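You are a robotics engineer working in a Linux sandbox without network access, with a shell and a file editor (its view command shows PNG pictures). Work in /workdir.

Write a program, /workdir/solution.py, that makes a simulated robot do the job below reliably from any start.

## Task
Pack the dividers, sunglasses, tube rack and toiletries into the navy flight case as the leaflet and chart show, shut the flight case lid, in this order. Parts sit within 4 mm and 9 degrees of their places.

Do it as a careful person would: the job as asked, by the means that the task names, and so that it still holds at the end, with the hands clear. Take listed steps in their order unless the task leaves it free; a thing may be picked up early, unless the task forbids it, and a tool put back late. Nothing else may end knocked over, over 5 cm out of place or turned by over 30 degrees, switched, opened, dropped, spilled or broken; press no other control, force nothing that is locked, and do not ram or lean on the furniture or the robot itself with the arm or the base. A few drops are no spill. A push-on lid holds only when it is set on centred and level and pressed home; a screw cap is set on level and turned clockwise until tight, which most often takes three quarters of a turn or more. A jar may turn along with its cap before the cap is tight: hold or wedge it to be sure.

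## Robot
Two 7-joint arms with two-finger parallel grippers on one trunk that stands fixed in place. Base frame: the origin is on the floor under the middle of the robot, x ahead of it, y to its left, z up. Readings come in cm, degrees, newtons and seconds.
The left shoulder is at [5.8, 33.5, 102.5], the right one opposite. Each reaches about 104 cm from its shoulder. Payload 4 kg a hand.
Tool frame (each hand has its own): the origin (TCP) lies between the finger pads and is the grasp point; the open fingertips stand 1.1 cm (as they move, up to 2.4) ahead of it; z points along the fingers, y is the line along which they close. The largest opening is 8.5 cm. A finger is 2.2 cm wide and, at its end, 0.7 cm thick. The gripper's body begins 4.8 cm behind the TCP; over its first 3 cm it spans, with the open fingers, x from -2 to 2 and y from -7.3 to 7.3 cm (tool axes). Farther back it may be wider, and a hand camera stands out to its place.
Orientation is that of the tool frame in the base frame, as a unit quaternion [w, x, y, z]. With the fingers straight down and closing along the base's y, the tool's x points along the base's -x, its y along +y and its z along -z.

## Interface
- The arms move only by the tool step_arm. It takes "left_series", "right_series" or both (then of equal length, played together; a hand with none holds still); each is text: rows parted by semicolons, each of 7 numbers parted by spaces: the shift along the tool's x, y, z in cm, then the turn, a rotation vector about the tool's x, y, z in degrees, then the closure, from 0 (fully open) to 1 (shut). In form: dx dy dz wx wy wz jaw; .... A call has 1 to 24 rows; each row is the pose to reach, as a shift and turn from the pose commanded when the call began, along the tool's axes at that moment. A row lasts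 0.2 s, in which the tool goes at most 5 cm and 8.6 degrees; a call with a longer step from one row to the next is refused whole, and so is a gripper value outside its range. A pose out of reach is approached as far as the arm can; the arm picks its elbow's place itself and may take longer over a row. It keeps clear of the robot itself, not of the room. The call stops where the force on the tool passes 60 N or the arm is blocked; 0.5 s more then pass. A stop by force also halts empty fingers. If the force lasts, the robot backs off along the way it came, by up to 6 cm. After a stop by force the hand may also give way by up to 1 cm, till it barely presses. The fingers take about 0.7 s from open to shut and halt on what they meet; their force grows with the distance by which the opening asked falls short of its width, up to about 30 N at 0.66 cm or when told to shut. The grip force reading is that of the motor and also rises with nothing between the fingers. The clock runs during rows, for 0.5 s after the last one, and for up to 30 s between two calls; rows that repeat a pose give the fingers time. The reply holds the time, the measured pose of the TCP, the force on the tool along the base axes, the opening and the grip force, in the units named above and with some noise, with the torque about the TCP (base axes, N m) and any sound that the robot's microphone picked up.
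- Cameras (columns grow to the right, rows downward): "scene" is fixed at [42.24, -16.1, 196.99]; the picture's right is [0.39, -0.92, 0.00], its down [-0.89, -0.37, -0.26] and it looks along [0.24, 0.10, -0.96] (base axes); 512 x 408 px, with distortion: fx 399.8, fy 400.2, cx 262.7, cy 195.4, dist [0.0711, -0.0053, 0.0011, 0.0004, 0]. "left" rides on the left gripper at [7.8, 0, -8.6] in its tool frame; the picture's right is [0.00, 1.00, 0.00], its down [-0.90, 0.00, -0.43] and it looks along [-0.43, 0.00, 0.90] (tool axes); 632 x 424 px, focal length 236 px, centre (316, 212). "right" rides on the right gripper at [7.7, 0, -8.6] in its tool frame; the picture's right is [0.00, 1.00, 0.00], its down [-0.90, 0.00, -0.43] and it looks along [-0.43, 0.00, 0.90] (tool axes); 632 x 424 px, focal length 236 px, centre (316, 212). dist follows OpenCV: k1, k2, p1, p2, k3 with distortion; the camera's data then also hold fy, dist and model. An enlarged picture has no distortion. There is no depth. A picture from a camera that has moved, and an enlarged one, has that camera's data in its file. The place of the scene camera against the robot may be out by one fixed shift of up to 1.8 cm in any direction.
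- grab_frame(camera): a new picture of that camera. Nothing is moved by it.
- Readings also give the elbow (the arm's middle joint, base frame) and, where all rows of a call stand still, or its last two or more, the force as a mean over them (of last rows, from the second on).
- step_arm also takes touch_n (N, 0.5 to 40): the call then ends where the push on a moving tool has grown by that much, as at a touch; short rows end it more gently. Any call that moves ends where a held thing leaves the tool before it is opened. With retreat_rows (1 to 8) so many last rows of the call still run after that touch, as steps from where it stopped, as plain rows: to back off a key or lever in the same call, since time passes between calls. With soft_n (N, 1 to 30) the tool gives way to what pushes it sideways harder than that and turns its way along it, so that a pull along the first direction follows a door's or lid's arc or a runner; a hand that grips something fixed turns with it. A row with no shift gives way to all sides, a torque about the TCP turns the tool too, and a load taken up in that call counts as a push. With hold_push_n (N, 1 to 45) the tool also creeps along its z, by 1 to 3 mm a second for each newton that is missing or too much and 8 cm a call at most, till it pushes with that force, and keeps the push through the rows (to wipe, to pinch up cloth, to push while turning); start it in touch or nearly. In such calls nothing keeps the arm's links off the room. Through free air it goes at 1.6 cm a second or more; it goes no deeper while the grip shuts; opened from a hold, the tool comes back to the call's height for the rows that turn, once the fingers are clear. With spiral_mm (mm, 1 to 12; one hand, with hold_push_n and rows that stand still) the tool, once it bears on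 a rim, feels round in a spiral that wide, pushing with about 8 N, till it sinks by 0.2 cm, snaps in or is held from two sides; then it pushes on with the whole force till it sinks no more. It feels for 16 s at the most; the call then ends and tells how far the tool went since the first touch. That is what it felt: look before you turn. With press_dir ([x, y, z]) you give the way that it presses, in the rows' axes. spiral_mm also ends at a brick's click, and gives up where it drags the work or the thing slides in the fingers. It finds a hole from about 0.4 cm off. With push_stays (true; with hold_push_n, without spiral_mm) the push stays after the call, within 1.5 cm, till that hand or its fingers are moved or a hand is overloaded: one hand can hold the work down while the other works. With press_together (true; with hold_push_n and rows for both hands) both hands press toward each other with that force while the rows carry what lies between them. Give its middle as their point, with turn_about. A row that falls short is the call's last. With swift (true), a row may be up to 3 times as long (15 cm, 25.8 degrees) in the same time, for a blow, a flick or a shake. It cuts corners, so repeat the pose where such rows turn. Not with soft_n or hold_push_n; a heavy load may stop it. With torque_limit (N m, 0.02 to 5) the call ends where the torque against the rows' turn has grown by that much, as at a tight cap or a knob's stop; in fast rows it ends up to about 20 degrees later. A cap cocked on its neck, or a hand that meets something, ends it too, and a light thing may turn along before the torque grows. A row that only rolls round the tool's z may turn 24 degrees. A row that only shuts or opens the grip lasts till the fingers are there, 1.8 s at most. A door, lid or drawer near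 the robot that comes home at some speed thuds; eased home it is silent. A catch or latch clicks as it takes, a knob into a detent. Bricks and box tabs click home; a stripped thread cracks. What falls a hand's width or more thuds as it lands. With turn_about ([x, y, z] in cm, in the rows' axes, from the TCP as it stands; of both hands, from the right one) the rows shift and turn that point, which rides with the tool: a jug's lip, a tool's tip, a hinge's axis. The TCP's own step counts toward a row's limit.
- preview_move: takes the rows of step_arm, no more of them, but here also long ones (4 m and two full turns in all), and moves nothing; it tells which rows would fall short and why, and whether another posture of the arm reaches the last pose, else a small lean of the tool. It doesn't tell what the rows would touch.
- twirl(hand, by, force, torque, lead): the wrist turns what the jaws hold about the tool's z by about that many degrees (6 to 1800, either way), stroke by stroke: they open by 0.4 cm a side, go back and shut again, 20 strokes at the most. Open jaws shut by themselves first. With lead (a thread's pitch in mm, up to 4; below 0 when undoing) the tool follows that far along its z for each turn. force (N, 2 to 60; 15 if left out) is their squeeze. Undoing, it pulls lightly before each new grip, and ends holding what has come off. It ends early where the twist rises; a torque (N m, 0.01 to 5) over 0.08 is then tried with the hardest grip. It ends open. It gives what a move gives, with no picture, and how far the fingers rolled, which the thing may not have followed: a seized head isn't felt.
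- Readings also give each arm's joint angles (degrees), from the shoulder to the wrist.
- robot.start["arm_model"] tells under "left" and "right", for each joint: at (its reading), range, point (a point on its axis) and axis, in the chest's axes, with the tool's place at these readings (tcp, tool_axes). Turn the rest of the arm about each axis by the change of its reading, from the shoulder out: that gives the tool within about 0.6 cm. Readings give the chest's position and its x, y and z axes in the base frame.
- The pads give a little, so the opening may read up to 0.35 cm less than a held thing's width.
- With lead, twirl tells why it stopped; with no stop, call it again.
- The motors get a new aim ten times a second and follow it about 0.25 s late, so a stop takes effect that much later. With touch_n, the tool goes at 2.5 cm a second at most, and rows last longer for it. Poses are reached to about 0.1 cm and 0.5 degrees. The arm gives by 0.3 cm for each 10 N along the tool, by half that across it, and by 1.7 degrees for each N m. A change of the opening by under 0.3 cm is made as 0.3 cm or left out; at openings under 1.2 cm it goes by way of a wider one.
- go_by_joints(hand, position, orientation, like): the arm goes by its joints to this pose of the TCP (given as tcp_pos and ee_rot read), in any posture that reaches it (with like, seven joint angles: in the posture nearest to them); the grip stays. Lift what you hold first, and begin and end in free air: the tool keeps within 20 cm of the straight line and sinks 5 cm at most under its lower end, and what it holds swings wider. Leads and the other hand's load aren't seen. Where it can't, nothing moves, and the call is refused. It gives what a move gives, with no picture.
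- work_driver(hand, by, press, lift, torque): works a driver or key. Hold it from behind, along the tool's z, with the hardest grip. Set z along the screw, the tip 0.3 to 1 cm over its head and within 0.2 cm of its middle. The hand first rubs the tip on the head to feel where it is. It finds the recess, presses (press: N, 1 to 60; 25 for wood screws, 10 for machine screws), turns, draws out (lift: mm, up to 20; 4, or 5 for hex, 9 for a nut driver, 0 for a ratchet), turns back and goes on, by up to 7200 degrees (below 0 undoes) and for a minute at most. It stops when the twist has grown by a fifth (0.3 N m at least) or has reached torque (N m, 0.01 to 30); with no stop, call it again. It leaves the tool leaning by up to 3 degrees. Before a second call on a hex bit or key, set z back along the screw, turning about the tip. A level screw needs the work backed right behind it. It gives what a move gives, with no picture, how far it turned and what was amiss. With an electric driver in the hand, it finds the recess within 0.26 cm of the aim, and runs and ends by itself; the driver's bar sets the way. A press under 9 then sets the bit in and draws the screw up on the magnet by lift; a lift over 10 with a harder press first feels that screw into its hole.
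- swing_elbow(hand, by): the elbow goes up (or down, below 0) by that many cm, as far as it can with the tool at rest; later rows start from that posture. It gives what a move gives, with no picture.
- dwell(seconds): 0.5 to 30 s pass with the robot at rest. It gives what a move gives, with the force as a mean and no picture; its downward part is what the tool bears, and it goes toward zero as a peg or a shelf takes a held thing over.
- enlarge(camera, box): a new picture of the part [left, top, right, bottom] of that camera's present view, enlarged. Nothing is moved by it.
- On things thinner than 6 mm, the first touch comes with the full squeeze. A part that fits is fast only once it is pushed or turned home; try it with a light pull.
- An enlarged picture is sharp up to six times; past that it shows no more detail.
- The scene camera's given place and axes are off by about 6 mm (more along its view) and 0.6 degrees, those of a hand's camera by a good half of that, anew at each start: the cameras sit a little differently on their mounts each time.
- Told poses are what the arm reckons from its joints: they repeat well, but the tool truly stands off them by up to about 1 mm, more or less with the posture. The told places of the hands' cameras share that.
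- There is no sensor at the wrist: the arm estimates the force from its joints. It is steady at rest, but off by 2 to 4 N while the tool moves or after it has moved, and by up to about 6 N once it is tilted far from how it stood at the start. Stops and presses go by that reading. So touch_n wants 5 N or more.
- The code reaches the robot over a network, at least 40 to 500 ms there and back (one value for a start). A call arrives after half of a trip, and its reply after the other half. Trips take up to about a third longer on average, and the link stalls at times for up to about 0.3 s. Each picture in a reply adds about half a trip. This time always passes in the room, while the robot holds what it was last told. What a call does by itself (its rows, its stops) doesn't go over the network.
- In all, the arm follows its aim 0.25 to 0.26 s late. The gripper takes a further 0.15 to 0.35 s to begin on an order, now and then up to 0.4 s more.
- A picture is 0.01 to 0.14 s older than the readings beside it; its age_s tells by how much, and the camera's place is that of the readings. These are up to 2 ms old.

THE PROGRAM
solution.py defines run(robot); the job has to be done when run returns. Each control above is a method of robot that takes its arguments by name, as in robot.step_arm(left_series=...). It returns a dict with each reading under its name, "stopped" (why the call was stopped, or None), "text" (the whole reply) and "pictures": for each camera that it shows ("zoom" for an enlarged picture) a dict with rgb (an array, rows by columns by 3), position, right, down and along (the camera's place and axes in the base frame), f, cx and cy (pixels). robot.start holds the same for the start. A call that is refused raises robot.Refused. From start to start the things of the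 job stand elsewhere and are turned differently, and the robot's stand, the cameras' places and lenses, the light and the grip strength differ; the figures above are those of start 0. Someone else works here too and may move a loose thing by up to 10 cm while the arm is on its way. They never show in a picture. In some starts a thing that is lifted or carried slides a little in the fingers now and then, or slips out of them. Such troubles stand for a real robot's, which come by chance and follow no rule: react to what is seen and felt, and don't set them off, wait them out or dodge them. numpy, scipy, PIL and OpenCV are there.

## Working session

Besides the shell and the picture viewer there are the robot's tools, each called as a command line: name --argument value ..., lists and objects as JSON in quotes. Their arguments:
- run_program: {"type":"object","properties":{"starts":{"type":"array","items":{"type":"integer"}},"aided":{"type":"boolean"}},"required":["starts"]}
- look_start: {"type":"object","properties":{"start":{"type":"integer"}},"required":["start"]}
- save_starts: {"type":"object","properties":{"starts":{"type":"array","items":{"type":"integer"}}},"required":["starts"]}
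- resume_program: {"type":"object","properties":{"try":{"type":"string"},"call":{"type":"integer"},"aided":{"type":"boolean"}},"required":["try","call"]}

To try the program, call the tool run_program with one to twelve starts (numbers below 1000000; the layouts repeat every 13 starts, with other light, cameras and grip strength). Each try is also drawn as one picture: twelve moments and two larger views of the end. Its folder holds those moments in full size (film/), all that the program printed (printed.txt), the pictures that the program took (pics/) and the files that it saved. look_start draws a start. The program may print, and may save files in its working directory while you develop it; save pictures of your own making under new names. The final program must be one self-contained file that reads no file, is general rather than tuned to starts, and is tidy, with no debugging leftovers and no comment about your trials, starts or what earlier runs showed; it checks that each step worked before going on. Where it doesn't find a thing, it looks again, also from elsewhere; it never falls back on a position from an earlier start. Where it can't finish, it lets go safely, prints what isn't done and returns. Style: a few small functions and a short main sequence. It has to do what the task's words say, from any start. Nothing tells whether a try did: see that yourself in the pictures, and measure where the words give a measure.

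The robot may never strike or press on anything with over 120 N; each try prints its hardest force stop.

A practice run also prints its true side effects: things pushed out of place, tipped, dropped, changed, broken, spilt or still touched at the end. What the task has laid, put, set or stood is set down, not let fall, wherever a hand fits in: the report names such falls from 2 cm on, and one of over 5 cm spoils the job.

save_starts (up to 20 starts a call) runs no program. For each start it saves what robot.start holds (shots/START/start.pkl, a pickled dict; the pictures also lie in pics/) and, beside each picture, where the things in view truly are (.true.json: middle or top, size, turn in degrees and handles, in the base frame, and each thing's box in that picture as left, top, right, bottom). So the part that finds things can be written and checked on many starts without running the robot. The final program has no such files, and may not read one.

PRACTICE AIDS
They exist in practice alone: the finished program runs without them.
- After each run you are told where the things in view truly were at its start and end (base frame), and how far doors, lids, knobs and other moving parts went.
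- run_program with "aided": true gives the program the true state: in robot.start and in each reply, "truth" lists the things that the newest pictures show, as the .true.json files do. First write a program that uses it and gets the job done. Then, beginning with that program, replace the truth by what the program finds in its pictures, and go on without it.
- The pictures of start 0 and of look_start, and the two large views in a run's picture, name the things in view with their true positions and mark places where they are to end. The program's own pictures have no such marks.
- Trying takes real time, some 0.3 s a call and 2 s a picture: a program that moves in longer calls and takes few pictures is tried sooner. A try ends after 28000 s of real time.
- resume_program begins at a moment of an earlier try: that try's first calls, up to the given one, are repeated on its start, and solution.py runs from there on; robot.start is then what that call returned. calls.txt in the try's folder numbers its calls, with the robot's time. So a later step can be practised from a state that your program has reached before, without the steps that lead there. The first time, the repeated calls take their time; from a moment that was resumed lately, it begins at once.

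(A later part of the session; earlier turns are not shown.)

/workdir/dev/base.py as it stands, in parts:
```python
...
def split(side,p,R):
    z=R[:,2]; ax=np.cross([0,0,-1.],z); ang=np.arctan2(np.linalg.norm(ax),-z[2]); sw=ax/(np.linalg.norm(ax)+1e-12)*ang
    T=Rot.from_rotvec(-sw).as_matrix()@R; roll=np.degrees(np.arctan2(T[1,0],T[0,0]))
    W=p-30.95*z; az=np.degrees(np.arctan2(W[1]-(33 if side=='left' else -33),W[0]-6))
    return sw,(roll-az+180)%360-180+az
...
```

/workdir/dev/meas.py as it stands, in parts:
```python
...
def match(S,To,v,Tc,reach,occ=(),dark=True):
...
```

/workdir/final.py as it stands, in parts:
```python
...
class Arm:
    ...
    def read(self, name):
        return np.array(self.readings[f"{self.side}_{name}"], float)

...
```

run_program --starts '[76,80,84,85,86,87,88,89,90,91,92,93]'

```text
start 76: the program ran to its end; ended at 1417 s after 934 calls; force stops 0; side effects: none; picture: runs/028_start76/film.png
truly, at the start (base frame, cm): tan divider middle [56.0, 41.0, 76.1], turned -91.0 degrees; tan divider middle [51.0, 41.6, 75.5], turned 96.0 degrees; tan divider middle [66.4, 40.9, 76.1], turned -91.0 degrees; folded white sunglasses middle [76.8, 40.8, 77.1], turned -91.0 degrees; folded green sunglasses middle [72.1, 43.3, 77.1], turned -97.0 degrees; folded yellow sunglasses middle [82.0, 40.7, 77.1], turned -91.0 degrees; cream tube rack middle [82.1, -13.3, 76.0], turned 92.0 degrees; sun cream tube middle [83.9, -25.3, 78.4], turned 52.0 degrees; night cream tube middle [71.1, -34.9, 78.1], turned -83.0 degrees; foot cream tube middle [77.3, -33.8, 78.4], turned -63.0 degrees; face wash tube middle [55.4, -20.3, 78.1], turned -133.0 degrees; hand gel bottle middle [64.4, -12.7, 77.7], turned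 171.0 degrees; perfume roller middle [66.3, -22.9, 77.6], turned 28.0 degrees; lip balm stick middle [71.7, -28.9, 77.2], turned 137.0 degrees; eye drop bottle middle [66.0, -28.4, 77.0], turned 104.0 degrees; mint tin middle [52.9, -8.8, 75.3], turned 78.0 degrees
truly, at the end (base frame, cm): tan divider middle [70.7, 15.2, 76.0], turned -90.0 degrees; tan divider middle [74.3, 15.3, 76.0], turned 90.0 degrees; tan divider middle [67.0, 15.2, 76.0], turned -90.0 degrees; folded white sunglasses middle [76.2, 15.3, 77.0], turned -90.0 degrees; folded green sunglasses middle [72.5, 15.2, 77.0], turned -90.0 degrees; folded yellow sunglasses middle [68.8, 15.2, 77.0], turned -89.0 degrees; cream tube rack middle [68.2, 1.8, 76.5], turned 90.0 degrees; night cream tube middle [74.9, -1.0, 78.5], turned 89.0 degrees; foot cream tube middle [70.5, 4.6, 78.8], turned 91.0 degrees; face wash tube middle [70.5, -1.0, 78.5], turned 91.0 degrees; hand gel bottle middle [66.0, 4.6, 78.2], turned -48.0 degrees; perfume roller middle [66.1, -0.9, 78.1], turned 59.0 degrees; lip balm stick middle [61.6, 4.7, 77.7], turned -83.0 degrees; eye drop bottle middle [61.7, -1.0, 77.5], turned -9.0 degrees; mint tin middle [62.0, 20.3, 75.8], turned -54.0 degrees; earplug pot middle [62.0, 15.2, 76.0], turned 34.0 degrees
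The case is packed and its lid is shut. caught 4 real 1361 cpu 152 MB 256

start 80: the program ran to its end; ended at 1936 s after 1118 calls; force stops 0; side effects: none; picture: runs/028_start80/film.png
truly, at the start (base frame, cm): tan divider middle [60.5, 41.4, 76.1], turned -90.0 degrees; tan divider middle [65.7, 41.4, 76.1], turned -90.0 degrees; tan divider middle [55.8, 44.1, 75.5], turned -94.0 degrees; folded white sunglasses middle [71.6, 45.4, 77.1], turned -95.0 degrees; folded green sunglasses middle [76.1, 41.4, 77.1], turned -90.0 degrees; folded yellow sunglasses middle [90.1, 38.9, 76.9], turned 132.0 degrees; cream tube rack middle [78.0, -7.2, 76.0], turned -90.0 degrees; sun cream tube middle [74.6, -25.3, 78.4], turned -78.0 degrees; night cream tube middle [71.3, -35.6, 78.1], turned 1.0 degrees; foot cream tube middle [91.3, -10.3, 78.4], turned 43.0 degrees; face wash tube middle [66.1, -20.1, 78.1], turned 16.0 degrees; hand gel bottle middle [85.3, -25.0, 77.7], turned 52.0 degrees; perfume roller middle [64.6, -4.4, 77.6], turned -162.0 degrees; lip balm stick middle [58.2, -3.0, 77.2], turned -30.0 degrees; eye drop bottle middle [59.0, 20.6, 77.0], turned 159.0 degrees; mint tin middle [58.7, -9.6, 75.3], turned -33.0 degrees
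truly, at the end (base frame, cm): tan divider middle [79.3, 20.2, 76.0], turned -90.0 degrees; tan divider middle [72.0, 20.2, 76.0], turned 90.0 degrees; tan divider middle [75.7, 20.3, 76.0], turned -90.0 degrees; folded white sunglasses middle [81.2, 20.3, 77.0], turned -90.0 degrees; folded green sunglasses middle [77.7, 20.2, 77.0], turned -89.0 degrees; folded yellow sunglasses middle [74.0, 20.2, 77.0], turned -90.0 degrees; cream tube rack middle [73.0, 6.9, 76.5], turned -90.0 degrees; sun cream tube middle [79.7, 9.7, 78.8], turned -91.0 degrees; night cream tube middle [79.7, 4.1, 78.5], turned 90.0 degrees; foot cream tube middle [75.2, 9.7, 78.8], turned 92.0 degrees; face wash tube middle [75.3, 4.1, 78.5], turned 93.0 degrees; lip balm stick middle [66.3, 9.6, 77.7], turned -127.0 degrees; eye drop bottle middle [66.4, 4.0, 77.5], turned 147.0 degrees; mint tin middle [67.0, 25.4, 75.8], turned -164.0 degrees; earplug pot middle [67.0, 20.2, 76.0], turned 29.0 degrees; flight case lid middle [72.9, 15.0, 83.1], turned to -0.0 degrees (shut 0.0, open 100.0)
truly, parts that move: flight case lid turns from 0 (shut) to 100 (open) degrees: -0 at the start, -0 to -0 on the way, -0 at the end
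Looking again: the green sunglasses slipped in the fingers. Looking again: the mint tin is not where it was. The case is packed and its lid is shut. caught 0 real 1791 cpu 299 MB 308

start 84: the program ran to its end; ended at 1536 s after 916 calls; force stops 0; side effects: none; picture: runs/028_start84/film.png
truly, at the start (base frame, cm): tan divider middle [54.5, 11.1, 75.5], turned -85.0 degrees; tan divider middle [53.2, 43.7, 75.5], turned 51.0 degrees; tan divider middle [65.9, 33.2, 76.1], turned -98.0 degrees; folded white sunglasses middle [76.2, 31.8, 77.1], turned -98.0 degrees; folded green sunglasses middle [72.5, 31.8, 77.1], turned -97.0 degrees; folded yellow sunglasses middle [85.4, 36.0, 76.9], turned -59.0 degrees; cream tube rack middle [71.0, -17.7, 76.0], turned -90.0 degrees; sun cream tube middle [61.1, -34.9, 78.4], turned 51.0 degrees; night cream tube middle [52.5, -3.7, 78.1], turned 58.0 degrees; foot cream tube middle [83.7, -18.1, 78.4], turned -77.0 degrees; face wash tube middle [82.4, -38.5, 78.1], turned -58.0 degrees; hand gel bottle middle [69.8, -41.2, 77.7], turned -85.0 degrees; perfume roller middle [70.6, -28.2, 77.6], turned 115.0 degrees; lip balm stick middle [66.5, -34.5, 77.2], turned -36.0 degrees; eye drop bottle middle [90.3, -45.1, 77.0], turned 61.0 degrees; mint tin middle [56.7, -22.5, 75.3], turned -131.0 degrees
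truly, at the end (base frame, cm): tan divider middle [70.4, 10.2, 76.0], turned -90.0 degrees; tan divider middle [74.1, 10.2, 76.0], turned -90.0 degrees; tan divider middle [66.9, 10.2, 76.0], turned -90.0 degrees; folded white sunglasses middle [76.0, 10.4, 77.0], turned -89.0 degrees; folded green sunglasses middle [72.3, 10.2, 77.0], turned -90.0 degrees; folded yellow sunglasses middle [68.9, 10.3, 77.0], turned -88.0 degrees; cream tube rack middle [68.0, -3.1, 76.5], turned 90.0 degrees; sun cream tube middle [74.6, -0.3, 78.8], turned 90.0 degrees; night cream tube middle [74.6, -5.9, 78.5], turned 89.0 degrees; face wash tube middle [70.4, -6.0, 78.5], turned 92.0 degrees; hand gel bottle middle [65.8, -0.3, 78.2], turned 45.0 degrees; perfume roller middle [65.9, -6.0, 78.1], turned -88.0 degrees; lip balm stick middle [61.4, -0.4, 77.7], turned 136.0 degrees; eye drop bottle middle [61.6, -6.0, 77.5], turned 177.0 degrees; mint tin middle [61.8, 15.4, 75.8], turned 146.0 degrees; earplug pot middle [61.8, 10.2, 76.0], turned 80.0 degrees
Looking again: the tube rack slipped in the fingers. The case is packed and its lid is shut. caught 0 real 1414 cpu 165 MB 254

start 85: the program ran to its end; ended at 2573 s after 1379 calls; force stops 0; side effects: none; picture: runs/028_start85/film.png
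truly, at the start (base frame, cm): tan divider middle [52.0, 37.7, 76.0], turned 59.0 degrees; tan divider middle [71.3, 23.4, 75.5], turned -180.0 degrees; tan divider middle [65.8, 35.1, 76.1], turned -87.0 degrees; folded white sunglasses middle [76.1, 35.7, 77.1], turned -87.0 degrees; folded green sunglasses middle [70.9, 35.4, 77.1], turned -87.0 degrees; folded yellow sunglasses middle [87.7, 40.7, 75.4], turned 59.0 degrees; cream tube rack middle [71.1, -15.5, 76.0], turned -87.0 degrees; sun cream tube middle [68.4, -46.3, 78.4], turned -135.0 degrees; night cream tube middle [67.7, -27.2, 78.1], turned 162.0 degrees; foot cream tube middle [69.5, -35.1, 78.4], turned 133.0 degrees; face wash tube middle [83.8, -24.8, 78.1], turned 16.0 degrees; hand gel bottle middle [60.6, -26.5, 77.7], turned -23.0 degrees; perfume roller middle [58.6, -33.1, 77.6], turned 83.0 degrees; lip balm stick middle [74.8, -37.2, 77.2], turned 18.0 degrees; eye drop bottle middle [55.1, -25.5, 77.0], turned -110.0 degrees; mint tin middle [55.4, -16.6, 75.3], turned 61.0 degrees
truly, at the end (base frame, cm): tan divider middle [70.6, 10.2, 76.0], turned 90.0 degrees; tan divider middle [74.3, 10.2, 76.0], turned 90.0 degrees; tan divider middle [67.1, 10.3, 76.0], turned 90.0 degrees; folded white sunglasses middle [76.2, 10.3, 77.0], turned -90.0 degrees; folded green sunglasses middle [72.5, 10.2, 77.0], turned -90.0 degrees; folded yellow sunglasses middle [68.8, 10.2, 77.0], turned -90.0 degrees; cream tube rack middle [68.0, -3.1, 76.5], turned -90.0 degrees; sun cream tube middle [74.8, -0.4, 78.8], turned -90.0 degrees; night cream tube middle [74.7, -6.0, 78.5], turned 88.0 degrees; foot cream tube middle [70.3, -0.4, 78.8], turned -90.0 degrees; face wash tube middle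 [70.3, -6.0, 78.5], turned 90.0 degrees; hand gel bottle middle [66.0, -0.3, 78.2], turned 103.0 degrees; perfume roller middle [65.9, -5.9, 78.1], turned -152.0 degrees; lip balm stick middle [61.4, -0.2, 77.7], turned 147.0 degrees; eye drop bottle middle [61.5, -5.8, 77.5], turned 96.0 degrees; mint tin middle [62.0, 15.4, 75.8], turned -64.0 degrees
Looking again: the white sunglasses slipped in the fingers. Looking again: the yellow sunglasses is not where it was. Looking again: the eye drops slipped in the fingers. Looking again: the plug slipped in the fingers. The case is packed and its lid is shut. caught 1 real 1994 cpu 275 MB 278

start 86: the program ran to its end; ended at 1604 s after 907 calls; force stops 0; side effects: none; picture: runs/028_start86/film.png
truly, at the start (base frame, cm): tan divider middle [53.9, 28.3, 76.1], turned -91.0 degrees; tan divider middle [59.1, 28.2, 76.1], turned -91.0 degrees; tan divider middle [57.6, 16.9, 75.5], turned 3.0 degrees; folded white sunglasses middle [87.0, 24.6, 76.5], turned -111.0 degrees; folded green sunglasses middle [69.4, 28.0, 77.1], turned -91.0 degrees; folded yellow sunglasses middle [76.4, 33.5, 77.1], turned -92.0 degrees; cream tube rack middle [73.9, -21.4, 76.0], turned -92.0 degrees; sun cream tube middle [61.5, -41.9, 78.4], turned -147.0 degrees; night cream tube middle [70.5, -44.4, 78.1], turned -61.0 degrees; foot cream tube middle [86.7, -30.9, 78.4], turned -78.0 degrees; face wash tube middle [71.7, -52.2, 78.1], turned 85.0 degrees; hand gel bottle middle [52.1, -15.5, 77.7], turned -25.0 degrees; perfume roller middle [85.5, -38.4, 77.6], turned 157.0 degrees; lip balm stick middle [63.9, -48.8, 77.2], turned 114.0 degrees; eye drop bottle middle [53.9, -5.9, 77.0], turned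 -117.0 degrees; mint tin middle [56.5, -28.1, 75.3], turned -98.0 degrees
truly, at the end (base frame, cm): tan divider middle [70.6, 5.2, 76.0], turned -90.0 degrees; tan divider middle [67.0, 5.2, 76.0], turned 90.0 degrees; tan divider middle [74.1, 5.2, 76.0], turned -90.0 degrees; folded white sunglasses middle [76.0, 5.3, 77.0], turned -90.0 degrees; folded green sunglasses middle [72.3, 5.2, 77.0], turned -90.0 degrees; folded yellow sunglasses middle [68.8, 5.2, 77.0], turned -90.0 degrees; cream tube rack middle [68.1, -8.2, 76.5], turned -90.0 degrees; sun cream tube middle [74.7, -5.3, 78.8], turned -88.0 degrees; night cream tube middle [74.8, -10.9, 78.5], turned 92.0 degrees; face wash tube middle [70.4, -11.0, 78.5], turned -88.0 degrees; hand gel bottle middle [65.9, -5.3, 78.2], turned -81.0 degrees; perfume roller middle [65.9, -11.0, 78.1], turned -98.0 degrees; lip balm stick middle [61.4, -5.4, 77.7], turned -92.0 degrees; eye drop bottle middle [61.5, -11.0, 77.5], turned 97.0 degrees; mint tin middle [61.9, 10.3, 75.8], turned -82.0 degrees; earplug pot middle [61.9, 5.2, 76.0], turned -102.0 degrees
Looking again: the tube rack is not where it was. The case is packed and its lid is shut. caught 0 real 1398 cpu 142 MB 254

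start 87: the program ran to its end; ended at 2374 s after 1288 calls; force stops 0; side effects: none; picture: runs/028_start87/film.png
truly, at the start (base frame, cm): tan divider middle [55.0, 32.0, 76.1], turned -90.0 degrees; tan divider middle [60.1, 39.6, 76.1], turned 90.0 degrees; tan divider middle [51.1, 28.4, 75.5], turned -93.0 degrees; folded white sunglasses middle [76.2, 27.2, 77.1], turned -83.0 degrees; folded green sunglasses middle [73.1, 41.6, 76.8], turned 133.0 degrees; folded yellow sunglasses middle [88.7, 25.8, 76.5], turned -95.0 degrees; cream tube rack middle [71.5, -18.5, 76.0], turned 99.0 degrees; sun cream tube middle [54.0, -13.7, 78.4], turned 126.0 degrees; night cream tube middle [69.5, -28.6, 78.1], turned 82.0 degrees; foot cream tube middle [68.8, -34.6, 78.4], turned 107.0 degrees; face wash tube middle [73.9, -35.3, 78.1], turned 122.0 degrees; hand gel bottle middle [83.6, -39.2, 77.7], turned -4.0 degrees; perfume roller middle [64.6, -40.7, 77.6], turned -2.0 degrees; lip balm stick middle [90.3, -17.4, 77.2], turned 0.0 degrees; eye drop bottle middle [52.8, -41.6, 77.0], turned -69.0 degrees; mint tin middle [54.5, -24.5, 75.3], turned -105.0 degrees
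truly, at the end (base frame, cm): tan divider middle [70.6, 10.2, 76.0], turned 90.0 degrees; tan divider middle [74.2, 10.2, 76.0], turned 90.0 degrees; tan divider middle [67.0, 10.2, 76.0], turned 90.0 degrees; folded white sunglasses middle [76.1, 10.2, 77.0], turned -90.0 degrees; folded green sunglasses middle [72.3, 10.1, 77.0], turned -90.0 degrees; folded yellow sunglasses middle [92.6, 25.4, 76.5], turned -92.0 degrees; cream tube rack middle [71.5, -18.5, 76.0], turned 99.0 degrees; sun cream tube middle [54.0, -13.7, 78.4], turned 126.0 degrees; night cream tube middle [69.5, -28.6, 78.1], turned 82.0 degrees; foot cream tube middle [68.8, -34.6, 78.4], turned 107.0 degrees; face wash tube middle [73.9, -35.3, 78.1], turned 122.0 degrees; hand gel bottle middle [83.6, -39.2, 77.7], turned -4.0 degrees; perfume roller middle [64.6, -40.7, 77.6], turned -2.0 degrees; lip balm stick middle [90.3, -17.4, 77.2], turned 0.0 degrees; eye drop bottle middle [52.8, -41.6, 77.0], turned -69.0 degrees; mint tin middle [54.5, -24.5, 75.3], turned -105.0 degrees
Looking again: the yellow sunglasses is not where it was. Looking again: the yellow sunglasses is not where it was. Looking again: the yellow sunglasses is not where it was. Looking again: no hand gets at the yellow sunglasses. Looking again: no hand gets at the yellow sunglasses. Looking again: no hand gets at the yellow sunglasses. Looking again: no hand gets at the yellow sunglasses. Looking again: no hand gets at the yellow sunglasses. Looking again: no hand gets at the yellow sunglasses. Looking again: no hand gets at the yellow sunglasses. Looking again: no hand gets at the yellow sunglasses. Looking again: no hand gets at the yellow sunglasses. Not done: packing the yellow sunglasses, packing the tube rack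, packing the sun cream, packing the night cream, packing the foot cream, packing the face wash, packing the hand gel, packing the perfume, packing the lip balm, packing the eye drops, packing the plug, packing the earplug pot, packing the mint tin, shutting the lid. caught 0 real 2094 cpu 437 MB 282

start 88: the program ran to its end; ended at 1386 s after 850 calls; force stops 0; side effects: none; picture: runs/028_start88/film.png
truly, at the start (base frame, cm): tan divider middle [52.1, 30.5, 76.1], turned 61.0 degrees; tan divider middle [60.2, 27.0, 76.1], turned -90.0 degrees; tan divider middle [54.8, 8.8, 75.5], turned 90.0 degrees; folded white sunglasses middle [71.8, 41.3, 76.5], turned -12.0 degrees; folded green sunglasses middle [70.3, 24.4, 77.1], turned 95.0 degrees; folded yellow sunglasses middle [89.9, 22.1, 76.5], turned 55.0 degrees; cream tube rack middle [73.7, -24.6, 76.0], turned -90.0 degrees; sun cream tube middle [68.4, -42.3, 78.4], turned 26.0 degrees; night cream tube middle [55.9, -32.3, 78.1], turned 52.0 degrees; foot cream tube middle [66.4, -48.8, 78.4], turned -140.0 degrees; face wash tube middle [84.6, -40.0, 78.1], turned -136.0 degrees; hand gel bottle middle [85.5, -47.2, 77.7], turned -166.0 degrees; perfume roller middle [72.3, -50.3, 77.6], turned 46.0 degrees; lip balm stick middle [94.2, -8.6, 77.2], turned 136.0 degrees; eye drop bottle middle [58.9, -27.0, 77.0], turned -164.0 degrees; mint tin middle [75.4, -36.7, 75.3], turned -5.0 degrees
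truly, at the end (base frame, cm): tan divider middle [74.2, 5.1, 76.0], turned 90.0 degrees; tan divider middle [67.0, 5.2, 76.0], turned 90.0 degrees; tan divider middle [70.6, 5.2, 76.0], turned -90.0 degrees; folded green sunglasses middle [72.4, 5.1, 77.0], turned -90.0 degrees; folded yellow sunglasses middle [68.7, 5.2, 77.0], turned -90.0 degrees; cream tube rack middle [68.1, -8.2, 76.5], turned 90.0 degrees; sun cream tube middle [74.7, -5.4, 78.8], turned 91.0 degrees; night cream tube middle [74.8, -11.0, 78.5], turned 93.0 degrees; foot cream tube middle [70.4, -5.4, 78.8], turned -90.0 degrees; face wash tube middle [70.4, -11.0, 78.5], turned -89.0 degrees; hand gel bottle middle [65.9, -5.3, 78.2], turned 175.0 degrees; perfume roller middle [66.0, -11.0, 78.1], turned -6.0 degrees; eye drop bottle middle [61.6, -10.9, 77.5], turned -42.0 degrees; mint tin middle [62.0, 10.3, 75.8], turned 161.0 degrees; earplug pot middle [61.9, 5.1, 76.0], turned -83.0 degrees; travel adapter middle [62.0, 0.0, 76.3], turned -90.0 degrees
The case is packed and its lid is shut. caught 1 real 1324 cpu 143 MB 254

start 89: the program ran to its end; ended at 1717 s after 1001 calls; force stops 0; side effects: none; picture: runs/028_start89/film.png
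truly, at the start (base frame, cm): tan divider middle [56.0, 41.0, 76.1], turned -91.0 degrees; tan divider middle [51.0, 41.6, 75.5], turned 96.0 degrees; tan divider middle [66.4, 40.9, 76.1], turned -91.0 degrees; folded white sunglasses middle [76.8, 40.8, 77.1], turned -91.0 degrees; folded green sunglasses middle [72.1, 43.3, 77.1], turned -97.0 degrees; folded yellow sunglasses middle [82.0, 40.7, 77.1], turned -91.0 degrees; cream tube rack middle [82.1, -13.3, 76.0], turned 92.0 degrees; sun cream tube middle [83.9, -25.3, 78.4], turned 52.0 degrees; night cream tube middle [71.1, -34.9, 78.1], turned -83.0 degrees; foot cream tube middle [77.3, -33.8, 78.4], turned -63.0 degrees; face wash tube middle [55.4, -20.3, 78.1], turned -133.0 degrees; hand gel bottle middle [64.4, -12.7, 77.7], turned 171.0 degrees; perfume roller middle [66.3, -22.9, 77.6], turned 28.0 degrees; lip balm stick middle [71.7, -28.9, 77.2], turned 137.0 degrees; eye drop bottle middle [66.0, -28.4, 77.0], turned 104.0 degrees; mint tin middle [52.9, -8.8, 75.3], turned 78.0 degrees
truly, at the end (base frame, cm): tan divider middle [74.2, 15.2, 76.0], turned -90.0 degrees; tan divider middle [67.0, 15.2, 76.0], turned -90.0 degrees; tan divider middle [70.7, 15.3, 76.0], turned 90.0 degrees; folded white sunglasses middle [76.1, 15.2, 77.0], turned -90.0 degrees; folded green sunglasses middle [72.5, 15.2, 77.0], turned -90.0 degrees; folded yellow sunglasses middle [69.1, 15.2, 77.0], turned -89.0 degrees; cream tube rack middle [68.1, 1.9, 76.5], turned 90.0 degrees; sun cream tube middle [74.8, 4.7, 78.8], turned 90.0 degrees; night cream tube middle [74.8, -1.0, 78.5], turned -90.0 degrees; foot cream tube middle [70.4, 4.6, 78.8], turned 91.0 degrees; face wash tube middle [70.4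, -0.9, 78.5], turned -90.0 degrees; hand gel bottle middle [66.0, 4.7, 78.2], turned -37.0 degrees; perfume roller middle [65.9, -0.9, 78.1], turned -116.0 degrees; lip balm stick middle [61.4, 4.7, 77.7], turned -38.0 degrees; eye drop bottle middle [61.6, -0.9, 77.5], turned 5.0 degrees; mint tin middle [62.0, 20.4, 75.8], turned -54.0 degrees
Looking again: the white sunglasses slipped in the fingers. Looking again: the night cream slipped in the fingers. The case is packed and its lid is shut. caught 0 real 1484 cpu 166 MB 276

start 90: the program ran to its end; ended at 1738 s after 1000 calls; force stops 0; side effects: none; picture: runs/028_start90/film.png
truly, at the start (base frame, cm): tan divider middle [55.3, 20.3, 76.1], turned -79.0 degrees; tan divider middle [60.4, 21.3, 76.1], turned -79.0 degrees; tan divider middle [66.2, 18.7, 76.1], turned 101.0 degrees; folded white sunglasses middle [75.7, 24.3, 77.1], turned -79.0 degrees; folded green sunglasses middle [73.2, 18.8, 77.1], turned -77.0 degrees; folded yellow sunglasses middle [87.6, 27.6, 75.4], turned 61.0 degrees; cream tube rack middle [72.8, -28.6, 76.0], turned -88.0 degrees; sun cream tube middle [62.9, -51.0, 78.4], turned 60.0 degrees; night cream tube middle [53.1, -27.4, 78.1], turned 179.0 degrees; foot cream tube middle [76.8, -52.3, 78.4], turned -153.0 degrees; face wash tube middle [92.2, -18.3, 78.1], turned -57.0 degrees; hand gel bottle middle [50.5, -37.7, 77.7], turned -3.0 degrees; perfume roller middle [58.6, -28.8, 77.6], turned -167.0 degrees; lip balm stick middle [64.9, -38.8, 77.2], turned 40.0 degrees; eye drop bottle middle [63.8, -45.0, 77.0], turned 175.0 degrees; mint tin middle [77.1, -42.4, 75.3], turned -55.0 degrees
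truly, at the end (base frame, cm): tan divider middle [73.9, -0.3, 76.0], turned -89.0 degrees; tan divider middle [70.4, -0.4, 76.0], turned 91.0 degrees; tan divider middle [66.7, -0.5, 76.0], turned 91.0 degrees; folded white sunglasses middle [75.9, -0.2, 77.0], turned -89.0 degrees; folded green sunglasses middle [72.3, -0.4, 77.0], turned -88.0 degrees; folded yellow sunglasses middle [68.6, -0.5, 77.0], turned -89.0 degrees; cream tube rack middle [68.2, -13.8, 76.5], turned 91.0 degrees; sun cream tube middle [74.8, -11.0, 78.8], turned -88.0 degrees; night cream tube middle [74.9, -16.5, 78.5], turned 91.0 degrees; foot cream tube middle [70.4, -11.0, 78.8], turned -88.0 degrees; hand gel bottle middle [65.9, -11.0, 78.2], turned -42.0 degrees; perfume roller middle [66.1, -16.7, 78.1], turned 30.0 degrees; lip balm stick middle [61.5, -11.1, 77.7], turned -135.0 degrees; eye drop bottle middle [61.7, -16.7, 77.5], turned 4.0 degrees; mint tin middle [61.6, 4.5, 75.8], turned -7.0 degrees; earplug pot middle [61.7, -0.7, 76.0], turned -91.0 degrees
The case is packed and its lid is shut. caught 4 real 1696 cpu 155 MB 254

start 91: the program ran to its end; ended at 1405 s after 812 calls; force stops 0; side effects: none; picture: runs/028_start91/film.png
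truly, at the start (base frame, cm): tan divider middle [56.1, 32.3, 76.1], turned -92.0 degrees; tan divider middle [50.3, 33.3, 75.5], turned 104.0 degrees; tan divider middle [66.5, 32.0, 76.1], turned -92.0 degrees; folded white sunglasses middle [53.3, 14.0, 76.5], turned -100.0 degrees; folded green sunglasses middle [71.6, 31.9, 77.1], turned -92.0 degrees; folded yellow sunglasses middle [83.5, 36.2, 76.9], turned 163.0 degrees; cream tube rack middle [77.6, -18.8, 76.0], turned -95.0 degrees; sun cream tube middle [53.9, -35.3, 78.4], turned 4.0 degrees; night cream tube middle [56.6, -19.8, 78.1], turned 118.0 degrees; foot cream tube middle [93.1, -36.1, 78.4], turned -179.0 degrees; face wash tube middle [89.1, -31.1, 78.1], turned 69.0 degrees; hand gel bottle middle [61.6, -36.4, 77.7], turned 165.0 degrees; perfume roller middle [60.9, -30.3, 77.6], turned 24.0 degrees; lip balm stick middle [65.3, -17.7, 77.2], turned -99.0 degrees; eye drop bottle middle [70.4, -29.3, 77.0], turned -74.0 degrees; mint tin middle [62.7, -45.9, 75.3], turned -16.0 degrees
truly, at the end (base frame, cm): tan divider middle [74.2, 10.2, 76.0], turned -90.0 degrees; tan divider middle [66.9, 10.1, 76.0], turned 90.0 degrees; tan divider middle [70.6, 10.2, 76.0], turned 90.0 degrees; folded white sunglasses middle [76.1, 10.1, 77.0], turned -90.0 degrees; folded green sunglasses middle [72.4, 10.2, 77.0], turned -90.0 degrees; folded yellow sunglasses middle [69.0, 10.2, 77.0], turned -90.0 degrees; cream tube rack middle [68.1, -3.2, 76.5], turned -90.0 degrees; sun cream tube middle [74.7, -0.4, 78.8], turned 90.0 degrees; night cream tube middle [74.7, -5.9, 78.5], turned 88.0 degrees; hand gel bottle middle [66.0, -0.4, 78.2], turned -102.0 degrees; perfume roller middle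 [66.0, -6.0, 78.1], turned -69.0 degrees; lip balm stick middle [61.5, -0.3, 77.7], turned 50.0 degrees; eye drop bottle middle [61.5, -6.1, 77.5], turned 122.0 degrees; mint tin middle [61.9, 15.3, 75.8], turned -43.0 degrees; earplug pot middle [61.9, 10.2, 76.0], turned 169.0 degrees; travel adapter middle [61.9, 5.0, 76.3], turned -89.0 degrees
The case is packed and its lid is shut. caught 0 real 1292 cpu 135 MB 254

start 92: the program ran to its end; ended at 1566 s after 922 calls; force stops 0; side effects: none; picture: runs/028_start92/film.png
truly, at the start (base frame, cm): tan divider middle [56.9, 46.7, 76.1], turned -96.0 degrees; tan divider middle [62.0, 46.1, 76.1], turned -96.0 degrees; tan divider middle [67.2, 45.6, 76.1], turned -96.0 degrees; folded white sunglasses middle [77.2, 35.7, 76.9], turned 16.0 degrees; folded green sunglasses middle [52.2, 25.2, 76.5], turned -63.0 degrees; folded yellow sunglasses middle [88.2, 46.5, 75.0], turned 81.0 degrees; cream tube rack middle [74.7, -7.0, 76.0], turned -92.0 degrees; sun cream tube middle [81.4, -15.9, 78.4], turned 100.0 degrees; night cream tube middle [75.2, -20.4, 78.1], turned -128.0 degrees; foot cream tube middle [87.8, -9.4, 78.4], turned 21.0 degrees; face wash tube middle [65.8, -27.4, 78.1], turned 156.0 degrees; hand gel bottle middle [60.3, -18.2, 77.7], turned 128.0 degrees; perfume roller middle [67.7, -18.1, 77.6], turned -15.0 degrees; lip balm stick middle [80.1, -25.3, 77.2], turned -101.0 degrees; eye drop bottle middle [76.5, -35.8, 77.0], turned -83.0 degrees; mint tin middle [53.5, 7.6, 75.3], turned 1.0 degrees
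truly, at the end (base frame, cm): tan divider middle [74.1, 20.2, 76.0], turned -90.0 degrees; tan divider middle [70.5, 20.2, 76.0], turned -90.0 degrees; tan divider middle [66.9, 20.2, 76.0], turned -90.0 degrees; folded white sunglasses middle [76.0, 20.3, 77.0], turned -90.0 degrees; folded green sunglasses middle [72.3, 20.1, 77.0], turned -90.0 degrees; folded yellow sunglasses middle [68.7, 20.1, 77.0], turned -90.0 degrees; cream tube rack middle [68.1, 6.8, 76.5], turned -90.0 degrees; sun cream tube middle [74.7, 9.7, 78.8], turned 89.0 degrees; night cream tube middle [74.7, 4.1, 78.5], turned -91.0 degrees; face wash tube middle [70.3, 4.0, 78.5], turned -89.0 degrees; hand gel bottle middle [65.9, 9.6, 78.2], turned 160.0 degrees; perfume roller middle [65.9, 4.1, 78.1], turned -25.0 degrees; lip balm stick middle [61.5, 9.6, 77.7], turned -48.0 degrees; eye drop bottle middle [61.5, 4.1, 77.5], turned 146.0 degrees; mint tin middle [61.9, 25.4, 75.8], turned 127.0 degrees; earplug pot middle [61.9, 20.2, 76.0], turned -109.0 degrees
Looking again: the mint tin is not where it was. The case is packed and its lid is shut. caught 0 real 1449 cpu 168 MB 254

start 93: the program ran to its end; ended at 1501 s after 948 calls; force stops 0; side effects: none; picture: runs/028_start93/film.png
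truly, at the start (base frame, cm): tan divider middle [60.5, 41.4, 76.1], turned -90.0 degrees; tan divider middle [65.7, 41.4, 76.1], turned -90.0 degrees; tan divider middle [55.8, 44.1, 75.5], turned -94.0 degrees; folded white sunglasses middle [71.6, 45.4, 77.1], turned -95.0 degrees; folded green sunglasses middle [76.1, 41.4, 77.1], turned -90.0 degrees; folded yellow sunglasses middle [90.1, 38.9, 76.9], turned 132.0 degrees; cream tube rack middle [78.0, -7.2, 76.0], turned -90.0 degrees; sun cream tube middle [74.6, -25.3, 78.4], turned -78.0 degrees; night cream tube middle [71.3, -35.6, 78.1], turned 1.0 degrees; foot cream tube middle [91.3, -10.3, 78.4], turned 43.0 degrees; face wash tube middle [66.1, -20.1, 78.1], turned 16.0 degrees; hand gel bottle middle [85.3, -25.0, 77.7], turned 52.0 degrees; perfume roller middle [64.6, -4.4, 77.6], turned -162.0 degrees; lip balm stick middle [58.2, -3.0, 77.2], turned -30.0 degrees; eye drop bottle middle [59.0, 20.6, 77.0], turned 159.0 degrees; mint tin middle [58.7, -9.6, 75.3], turned -33.0 degrees
truly, at the end (base frame, cm): tan divider middle [75.5, 20.3, 76.0], turned -90.0 degrees; tan divider middle [79.2, 20.2, 76.0], turned -90.0 degrees; tan divider middle [71.9, 20.2, 76.0], turned -90.0 degrees; folded white sunglasses middle [81.1, 20.3, 77.0], turned -90.0 degrees; folded green sunglasses middle [77.4, 20.1, 77.0], turned -90.0 degrees; folded yellow sunglasses middle [73.9, 20.2, 77.0], turned -89.0 degrees; cream tube rack middle [73.1, 6.8, 76.5], turned -90.0 degrees; sun cream tube middle [79.7, 9.6, 78.8], turned -91.0 degrees; night cream tube middle [79.7, 4.1, 78.5], turned -90.0 degrees; face wash tube middle [75.3, 4.0, 78.5], turned 89.0 degrees; hand gel bottle middle [70.9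, 9.6, 78.2], turned 59.0 degrees; perfume roller middle [70.9, 4.0, 78.1], turned -177.0 degrees; lip balm stick middle [66.5, 9.5, 77.7], turned 154.0 degrees; eye drop bottle middle [66.5, 4.0, 77.5], turned 168.0 degrees; mint tin middle [66.9, 25.3, 75.8], turned 97.0 degrees; earplug pot middle [66.9, 20.2, 76.0], turned 68.0 degrees
The case is packed and its lid is shut. caught 4 real 1432 cpu 167 MB 256
```

```bash
cd /workdir/runs; n=$(grep -n "^yellow" 028_start87/log.txt | head -1 | cut -d: -f1); tail -n +$n 028_start87/log.txt | grep -v "review [dwg]\|^refine\|^lid 0\|missing \[\]" | cut -c1-170 | head -42; echo; grep -A9 "^yellow" 027_start74/log.txt | cut -c1-170 | head -14
```

```text
yellow sunglasses left at [88.72 25.77 76.5 ] grip [ 0.   -0.5   5.61] 2.05 2.25 t19 h-4 r85 cost 0.72 5.5
  confirm 0.74 [0.13 0.52] #33@478
  gripped 0.77 of 2.05 45.2 [0.7 0.5 1.8]
  MISSED [ 0.07 -0.02  0.47]
yellow sunglasses left at [88.79 25.87 76.55] grip [-3.2  -0.5   6.01] 2.05 3.85 t19 h-4 r85 cost 0.89 5.5
  confirm 0.29 [ 0.41 11.54] #34@497
Looking again: the yellow sunglasses is not where it was.
  review yellow sunglasses 0.06 958.41 
  found yellow sunglasses 1 0.69 [89.94 25.52 76.42] [0.   0.02 1.  ]
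yellow sunglasses left at [89.94 25.52 76.42] grip [ 0.   -0.65  5.55] 2.05 3.0 t25 h-3 r86 cost 0.41 5.5
  confirm 0.76 [0.13 0.26] #37@688
   way round 0.76 0.76 [0.   0.13]
  gripped 0.77 of 2.05 44.9 [-0.4 -0.2  1.6]
  MISSED [-0.01  0.08  0.42]
yellow sunglasses left at [89.94 25.58 76.53] grip [-3.2  -0.65  5.95] 2.05 4.6 t25 h-3 r86 cost 0.25 5.5
  confirm 0.3 [ 0.7  14.85] #38@707
Looking again: the yellow sunglasses is not where it was.
  review yellow sunglasses 0.08 1029.35 
  found yellow sunglasses 1 0.66 [91.42 25.44 76.41] [0.01 0.01 1.  ]
yellow sunglasses left at [91.42 25.44 76.41] grip [ 0.   -0.65  5.55] 2.05 3.0 t24 h-3 r87 cost 0.75 5.5
  confirm 0.75 [0.18 0.55] #41@894
   way round 0.75 0.75 [0.   0.13]
  gripped 0.77 of 2.05 45.4 [-1.6  0.6  3.6]
  MISSED [0.07 0.04 0.39]
yellow sunglasses left at [91.37 25.54 76.55] grip [-3.2  -0.65  5.95] 2.05 4.6 t25 h-2 r87 cost 0.67 5.5
  confirm 0.31 [ 0.55 15.  ] #42@912
Looking again: the yellow sunglasses is not where it was.
  review yellow sunglasses 0.06 978.32 
  found yellow sunglasses 1 0.68 [92.7  25.37 76.41] [0.   0.03 1.  ]
Looking again: no hand gets at the yellow sunglasses.
Looking again: no hand gets at the yellow sunglasses.
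Looking again: no hand gets at the yellow sunglasses.
Looking again: no hand gets at the yellow sunglasses.
Looking again: no hand gets at the yellow sunglasses.
Looking again: no hand gets at the yellow sunglasses.
Looking again: no hand gets at the yellow sunglasses.
Looking again: no hand gets at the yellow sunglasses.
Looking again: no hand gets at the yellow sunglasses.
Not done: packing the yellow sunglasses, packing the tube rack, packing the sun cream, packing the night cream, packing the foot cream, packing the face wash, packing the

yellow sunglasses left at [88.68 25.8  76.42] grip [ 0.   -0.5   5.61] 2.05 2.25 t19 h-4 r85 cost 0.7 5.5
  confirm 0.74 [0.11 0.77] #33@482
  gripped 2.23 of 2.05 22.1 [0.4 0.2 1.9]
  measure [0.54] hold [ 0.07  0.19  0.1   0.68  0.25 -0.06] #34@492
  put t18 h0 r89 ease 0.8 gap 0.49 reach 57.33
   route 888.91 3 [1.76, 1.75]
  measure [0.57 0.72] hold [-0.04 -0.07  0.08  0.99 -0.41  0.17] #35@509
  measure [0.58 0.75] hold [-0.01  0.02 -0.03 -0.06  0.09 -0.11] #36@512
  down [-0.02  0.05 -0.04] [0.4 1.5 1.3]
  measure [0.54 0.76] hold [ 0.04 -0.02 -0.01  0.28  0.56  0.07] #37@519
```

```bash
cd /workdir/dev; export OMP_NUM_THREADS=1 OPENBLAS_NUM_THREADS=1; grep -n -A24 "^def sunglasses_shape" ../src/b_shapes.py; grep -n -A26 "^def hand_body" ../src/*.py | cut -d- -f3- ; grep -n -A4 "^def fingertip" ../src/*.py; timeout 100 python show.py 028_87 33 34r
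```

```text
147:def sunglasses_shape(colour, roundness):
148-    """Folded and upright, with the lenses toward -y."""
149-    def oval(x, inset, *ys):
150-        a = (np.arange(28) + 0.5) * np.pi / 14
151-        c, s = (np.sign(v) * abs(v) ** roundness for v in (np.cos(a), np.sin(a)))
152-        return np.vstack([np.c_[x + (2.7 - inset) * c, np.full(28, y), 2.5 + (2.5 - inset) * s] for y in ys])
153-
154-    pieces = [(colour, brick(-1, 1, -1.05, -0.48, 3.25, 3.9, 0.05))]
155-    body = [block(-6.1, 6.1, -1.05, -0.45, 1.1, 3.9), block(-6.87, 6.87, 0.09, 1.0, 3.3, 4.25)]
156-    temple = [(6.86, 4.28), (6.86, 3.35), (-1.9, 3.92), (-1.7, 3.29), (-3.75, 2.97), (-3.35, 2.32), (-5.36, 0.45), (-5.05, 0)]
157-    for s, y in ((1, 0.59), (-1, 0.09)):
158-        pieces += [(colour, np.vstack([oval(s * 3.39, 0, -0.87, -0.63), oval(s * 3.39, 0.21, -1.05, -0.45)])),
159-                   (colour, brick(s * 5.7, s * 6.86, -1.05, y - 0.03, 3.33, 4.25, 0.05)),
160-                   ("lens", oval(s * 3.39, 0.6, -1.0, -0.5)[::2])]
161-        pieces += [(colour, np.array([(s * x, v, z) for x, z in temple[k:k + 4] for v in (y, y + 0.41)])) for k in (0, 2, 4)]
162-        bends = [(-s * x, y + 0.2, z) for x, z in ((1.8, 3.6), (3.55, 2.65), (5.2, 0.22))]
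163-        body += [block(s * 1.25, s * 5.55, -1.05, -0.45, 0, 5.0), block(s * 5.7, s * 6.87, -1.05, 0.1, 3.3, 4.25)]
164-        body += [along(block(-0.3, 0.3, -0.2, 0.2, 0, 1), a, b) for a, b in zip(bends, bends[1:])]
165-    return Shape(pieces, body)
166-
167-
168-HOLES = [(x, y) for x in (6.6, 2.2, -2.2, -6.6) for y in (2.8, -2.8)]
169-RACK_PLACE, RACK_TOP = (0, -8.1, FLOOR), 1.5
170-
171-
../src/a_geometry.py:187:def hand_body(width):
    """The hand in its tool frame; its first two blocks are the pads."""
    y, z = width / 2, fingertip(width)
    swing = np.radians(40.05 - 7.4) - np.arcsin((y - 0.55) / 5.75)
    crank = 3.06 + 3.18 * np.cos(swing), -8.35 + 3.18 * np.sin(swing)
    body = [block(-1.1, 1.1, s * y, s * (y + 0.73), z - 3.75, z) for s in (1, -1)]
    for s in (1, -1):
        body += [block(-0.75, 0.75, s * (y + 0.5), s * (y + 1.1), z - 2.0, z - 0.6),
                 block(-0.75, 0.75, s * (y + 0.5), s * (y + 1.36), z - 4.5, z - 2.0),
                 along(block(-1.95, 1.95, -0.6, 0.6, 0, 1), (0, s * 1.32, -7.75), (0, s * (y + 0.77), z - 4.45), 0.6),
                 along(block(-1.4, 1.4, -0.6, 0.6, 0, 1), (0, s * crank[0], crank[1]), (0, s * (y + 2.57), z - 5.1), 0.6),
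                 block(-1.4, 1.4, s * (y + 0.5), s * (y + 2.6), z - 6.0, z - 4.1)]
    body += [block(-1.6, 1.6, -2.4, 2.4, -7, -4.8), block(-1.6, 1.6, -4.3, 4.3, -10, -6.2), drum(3.8, -15, -9.8),
             drum(4.2, -HAND, -15), block(3, 7.8, -4.6, 4.6, -18.5, -14.6), block(-5.8, -3, -1.7, 1.7, -12.1, -8.3),
             moved(CAMERA, block(-1.3, 1.3, -1.3, 1.3, -2.7, -0.3))]
    return np.concatenate(body)


def tool_axes(tilt, heading, roll):
    """Fingers tilted from straight down toward a heading, with the camera's side toward the heading roll."""
    return turn("z", heading) @ turn("y", -tilt) @ turn("z", roll - heading) @ np.diag([1.0, -1.0, -1.0])


def arm_chain(side, joints):
    """The tool's pose and the forearm's body at these joint angles."""
    q = joints * JOINT_SIGNS[side]
    upper = turn("z", q[0]) @ turn("y", q[1])
../src/a_geometry.py:181:def fingertip(width):
../src/a_geometry.py-182-    """How far ahead of the TCP the fingers end at this opening."""
../src/a_geometry.py-183-    return np.sqrt(5.75 ** 2 - (width / 2 - 0.55) ** 2) - 3.3
../src/a_geometry.py-184-
../src/a_geometry.py-185-
```

View /workdir/v/a.png

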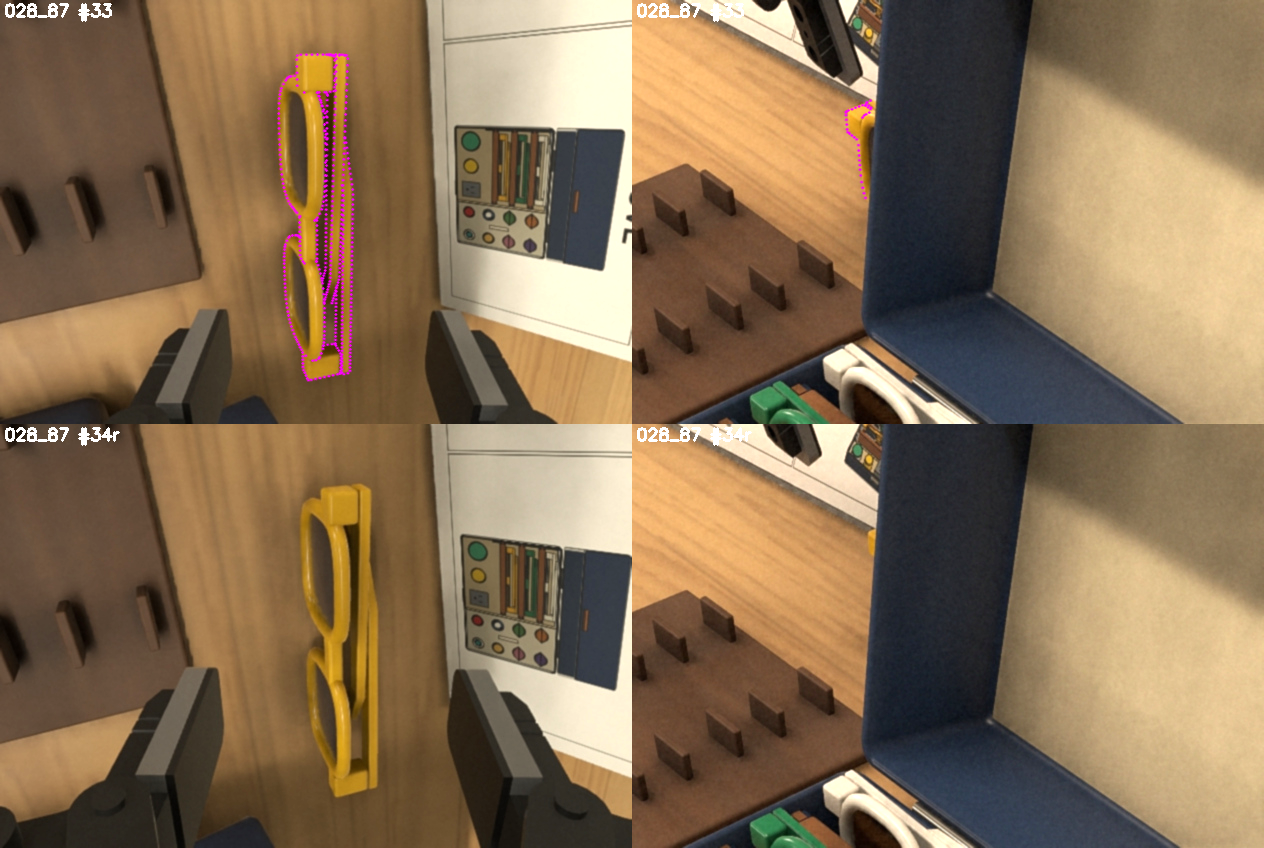

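```bash
cd /workdir/dev; export OMP_NUM_THREADS=1 OPENBLAS_NUM_THREADS=1; cat t_plan.py
cat > t_x.py <<'E'
import glob,re,collections,numpy as np
R=collections.defaultdict(list)
for f in sorted(glob.glob('/workdir/runs/02[0-8]_start*/log.txt')):
    L=open(f).read().split('\n'); k=int(f.split('start')[1].split('/')[0])
    for i,l in enumerate(L):
        m=re.match(r'(\w+) sunglasses (\w+) at \[(.*?)\] grip \[(.*?)\] 2.05 ([\d.]+)',l)
        if not m: continue
        g=next((x for x in L[i+1:i+4] if 'gripped' in x),None)
        if not g: continue
        at,gp=np.fromstring(m.group(3),sep=' '),np.fromstring(m.group(4),sep=' ')
        if float(m.group(5))<1.4: continue
        R[(k%13,m.group(1),round(at[0]),round(at[1]),round(at[2],0),tuple(gp.round(1).tolist()),float(m.group(5)))].append('%s/%d'%(g.split()[1],float(g.split()[4])))
for k,v in sorted(R.items()): print(*k,*v)
E
timeout 100 python t_x.py
```

```text
from rt import *
class R:
    start={**{s+'_tcp_pos':[46,32*v,102] for s,v in SIDES.items()},**{s+'_ee_rot':[0,0,1,0] for s in SIDES},'time':0}
def plan(b,p,packing=True):
    t0=time.process_time(); P=b.planner(p,packing); h=P.first_hold()
    if h is None: return 'NONE %.1fs'%(time.process_time()-t0),99
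    s,g=h; c,(S,T,o)=P.take(s,g,'here'); held=g if p.kind=='sunglasses' else g.square; c2,w=P.deliver(s,held); out='%s %s w%.1f g%.1f take %.1f %s o%.1f'%(s,g.tool[:3,3].round(1),g.width,g.cost,c,ang(T),o)
    if c2>PASSING+2:
        c3,r=P.pass_on(s,g.square); out+=' PASS %.1f'%c3+(' %s %s %s'%(r[0].tool[:3,3].round(1),ang(r[1]@g.tool),ang(r[1]@r[0].tool)) if r else '')
    else: out+=' -> %s %.1f %s'%(w,c2,ang(P.put(s,held,w)[1]))
    return out+' %.1fs'%(time.process_time()-t0),c+c2+g.cost
if __name__=='__main__':
  for k in map(int,sys.argv[2:]):
    b=Bench(R); preload(b,k); t0=time.process_time()
    for p in b.parts:
        out,c=plan(b,p)
        if c>float(sys.argv[1]): print(k,p.name,out,flush=True)
        if c==99: b.lid_angle=LID_AJAR; b.settle(); print('   ajar',plan(b,p,False)[0]); b.lid_angle=100
        b.packed.append(p); b.settle()
    print(k,'total %.0fs'%(time.process_time()-t0))
0 white 53 14 76.0 (0.0, -0.3, 5.6) 1.5 2.16/29
0 white 53 14 77.0 (0.0, -0.3, 5.6) 1.5 2.16/40
0 yellow 69 10 77.0 (-3.2, -0.0, 6.1) 1.6 1.55/38
0 yellow 83 36 77.0 (3.6, -0.2, 6.0) 2.35 2.09/38
1 white 77 36 77.0 (-3.4, -0.0, 6.1) 1.6 2.07/22
1 white 77 36 77.0 (-3.2, -0.2, 6.1) 2.35 1.66/42
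2 white 72 45 77.0 (0.0, -0.3, 5.6) 1.5 2.2/37 2.16/43 2.16/22 2.16/22 2.18/26
2 white 72 45 77.0 (3.2, -0.3, 6.0) 3.1 0.69/36
3 white 61 -21 76.0 (-3.6, -0.2, 6.0) 2.35 1.64/25
3 white 75 29 77.0 (0.0, -0.3, 5.3) 1.5 2.24/26
3 white 75 29 77.0 (0.0, -0.3, 5.6) 1.5 2.29/40 2.25/41 2.2/41 2.16/32
5 white 77 31 77.0 (0.0, -0.3, 5.6) 1.5 2.16/23
5 yellow 84 35 77.0 (-0.4, 0.3, 5.6) 1.5 2.16/23 2.17/20
6 white 76 32 77.0 (-3.2, -0.2, 6.1) 2.35 1.63/28 2.0/28
6 yellow 69 10 77.0 (-3.2, -0.0, 6.1) 1.6 2.07/28
6 yellow 85 36 77.0 (-0.2, -0.5, 5.2) 2.25 2.36/28
7 white 76 10 77.0 (-3.2, -0.3, 6.0) 3.1 1.68/31
8 white 87 25 76.0 (0.0, -0.5, 5.3) 2.25 2.27/23
8 white 87 25 76.0 (0.0, -0.5, 5.6) 2.25 2.27/21
8 white 87 25 77.0 (0.0, -0.5, 5.6) 2.25 2.24/27 2.2/33
9 white 76 27 77.0 (0.0, -0.3, 5.6) 1.5 2.2/36 2.2/21 2.2/44
9 yellow 69 10 77.0 (-3.2, -0.3, 6.0) 3.1 0.75/29
9 yellow 89 26 76.0 (0.0, -0.5, 5.3) 2.25 2.33/29
9 yellow 89 26 76.0 (0.0, -0.5, 5.6) 2.25 2.29/37 2.23/22 0.77/45
9 yellow 90 26 76.0 (0.0, -0.6, 5.6) 3.0 0.77/44
9 yellow 91 25 76.0 (0.0, -0.6, 5.6) 3.0 0.77/45
10 white 72 41 76.0 (0.0, -0.3, 5.3) 1.5 2.28/39
10 white 72 41 76.0 (0.0, -0.3, 5.6) 1.5 2.16/33 2.16/30 2.15/29
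10 white 72 41 77.0 (0.0, -0.3, 5.6) 1.5 2.16/36
10 yellow 90 22 76.0 (-0.4, 0.4, 5.2) 2.25 2.31/38
10 yellow 90 22 76.0 (-0.4, 0.4, 5.6) 2.25 2.31/33 2.21/30 2.15/29
10 yellow 90 22 77.0 (-0.4, 0.4, 5.6) 2.25 2.2/36
11 yellow 69 15 77.0 (-3.2, -0.0, 6.1) 1.6 2.06/30
11 yellow 82 41 77.0 (0.0, -0.3, 5.3) 1.5 2.27/29
12 white 76 0 77.0 (-3.2, -0.3, 6.0) 3.1 1.64/41 1.68/39
12 white 76 24 77.0 (-3.2, -0.3, 6.0) 3.1 1.69/25 1.73/22 1.68/41 1.72/40
12 white 77 -3 77.0 (3.2, -0.3, 6.0) 3.1 0.76/29
```

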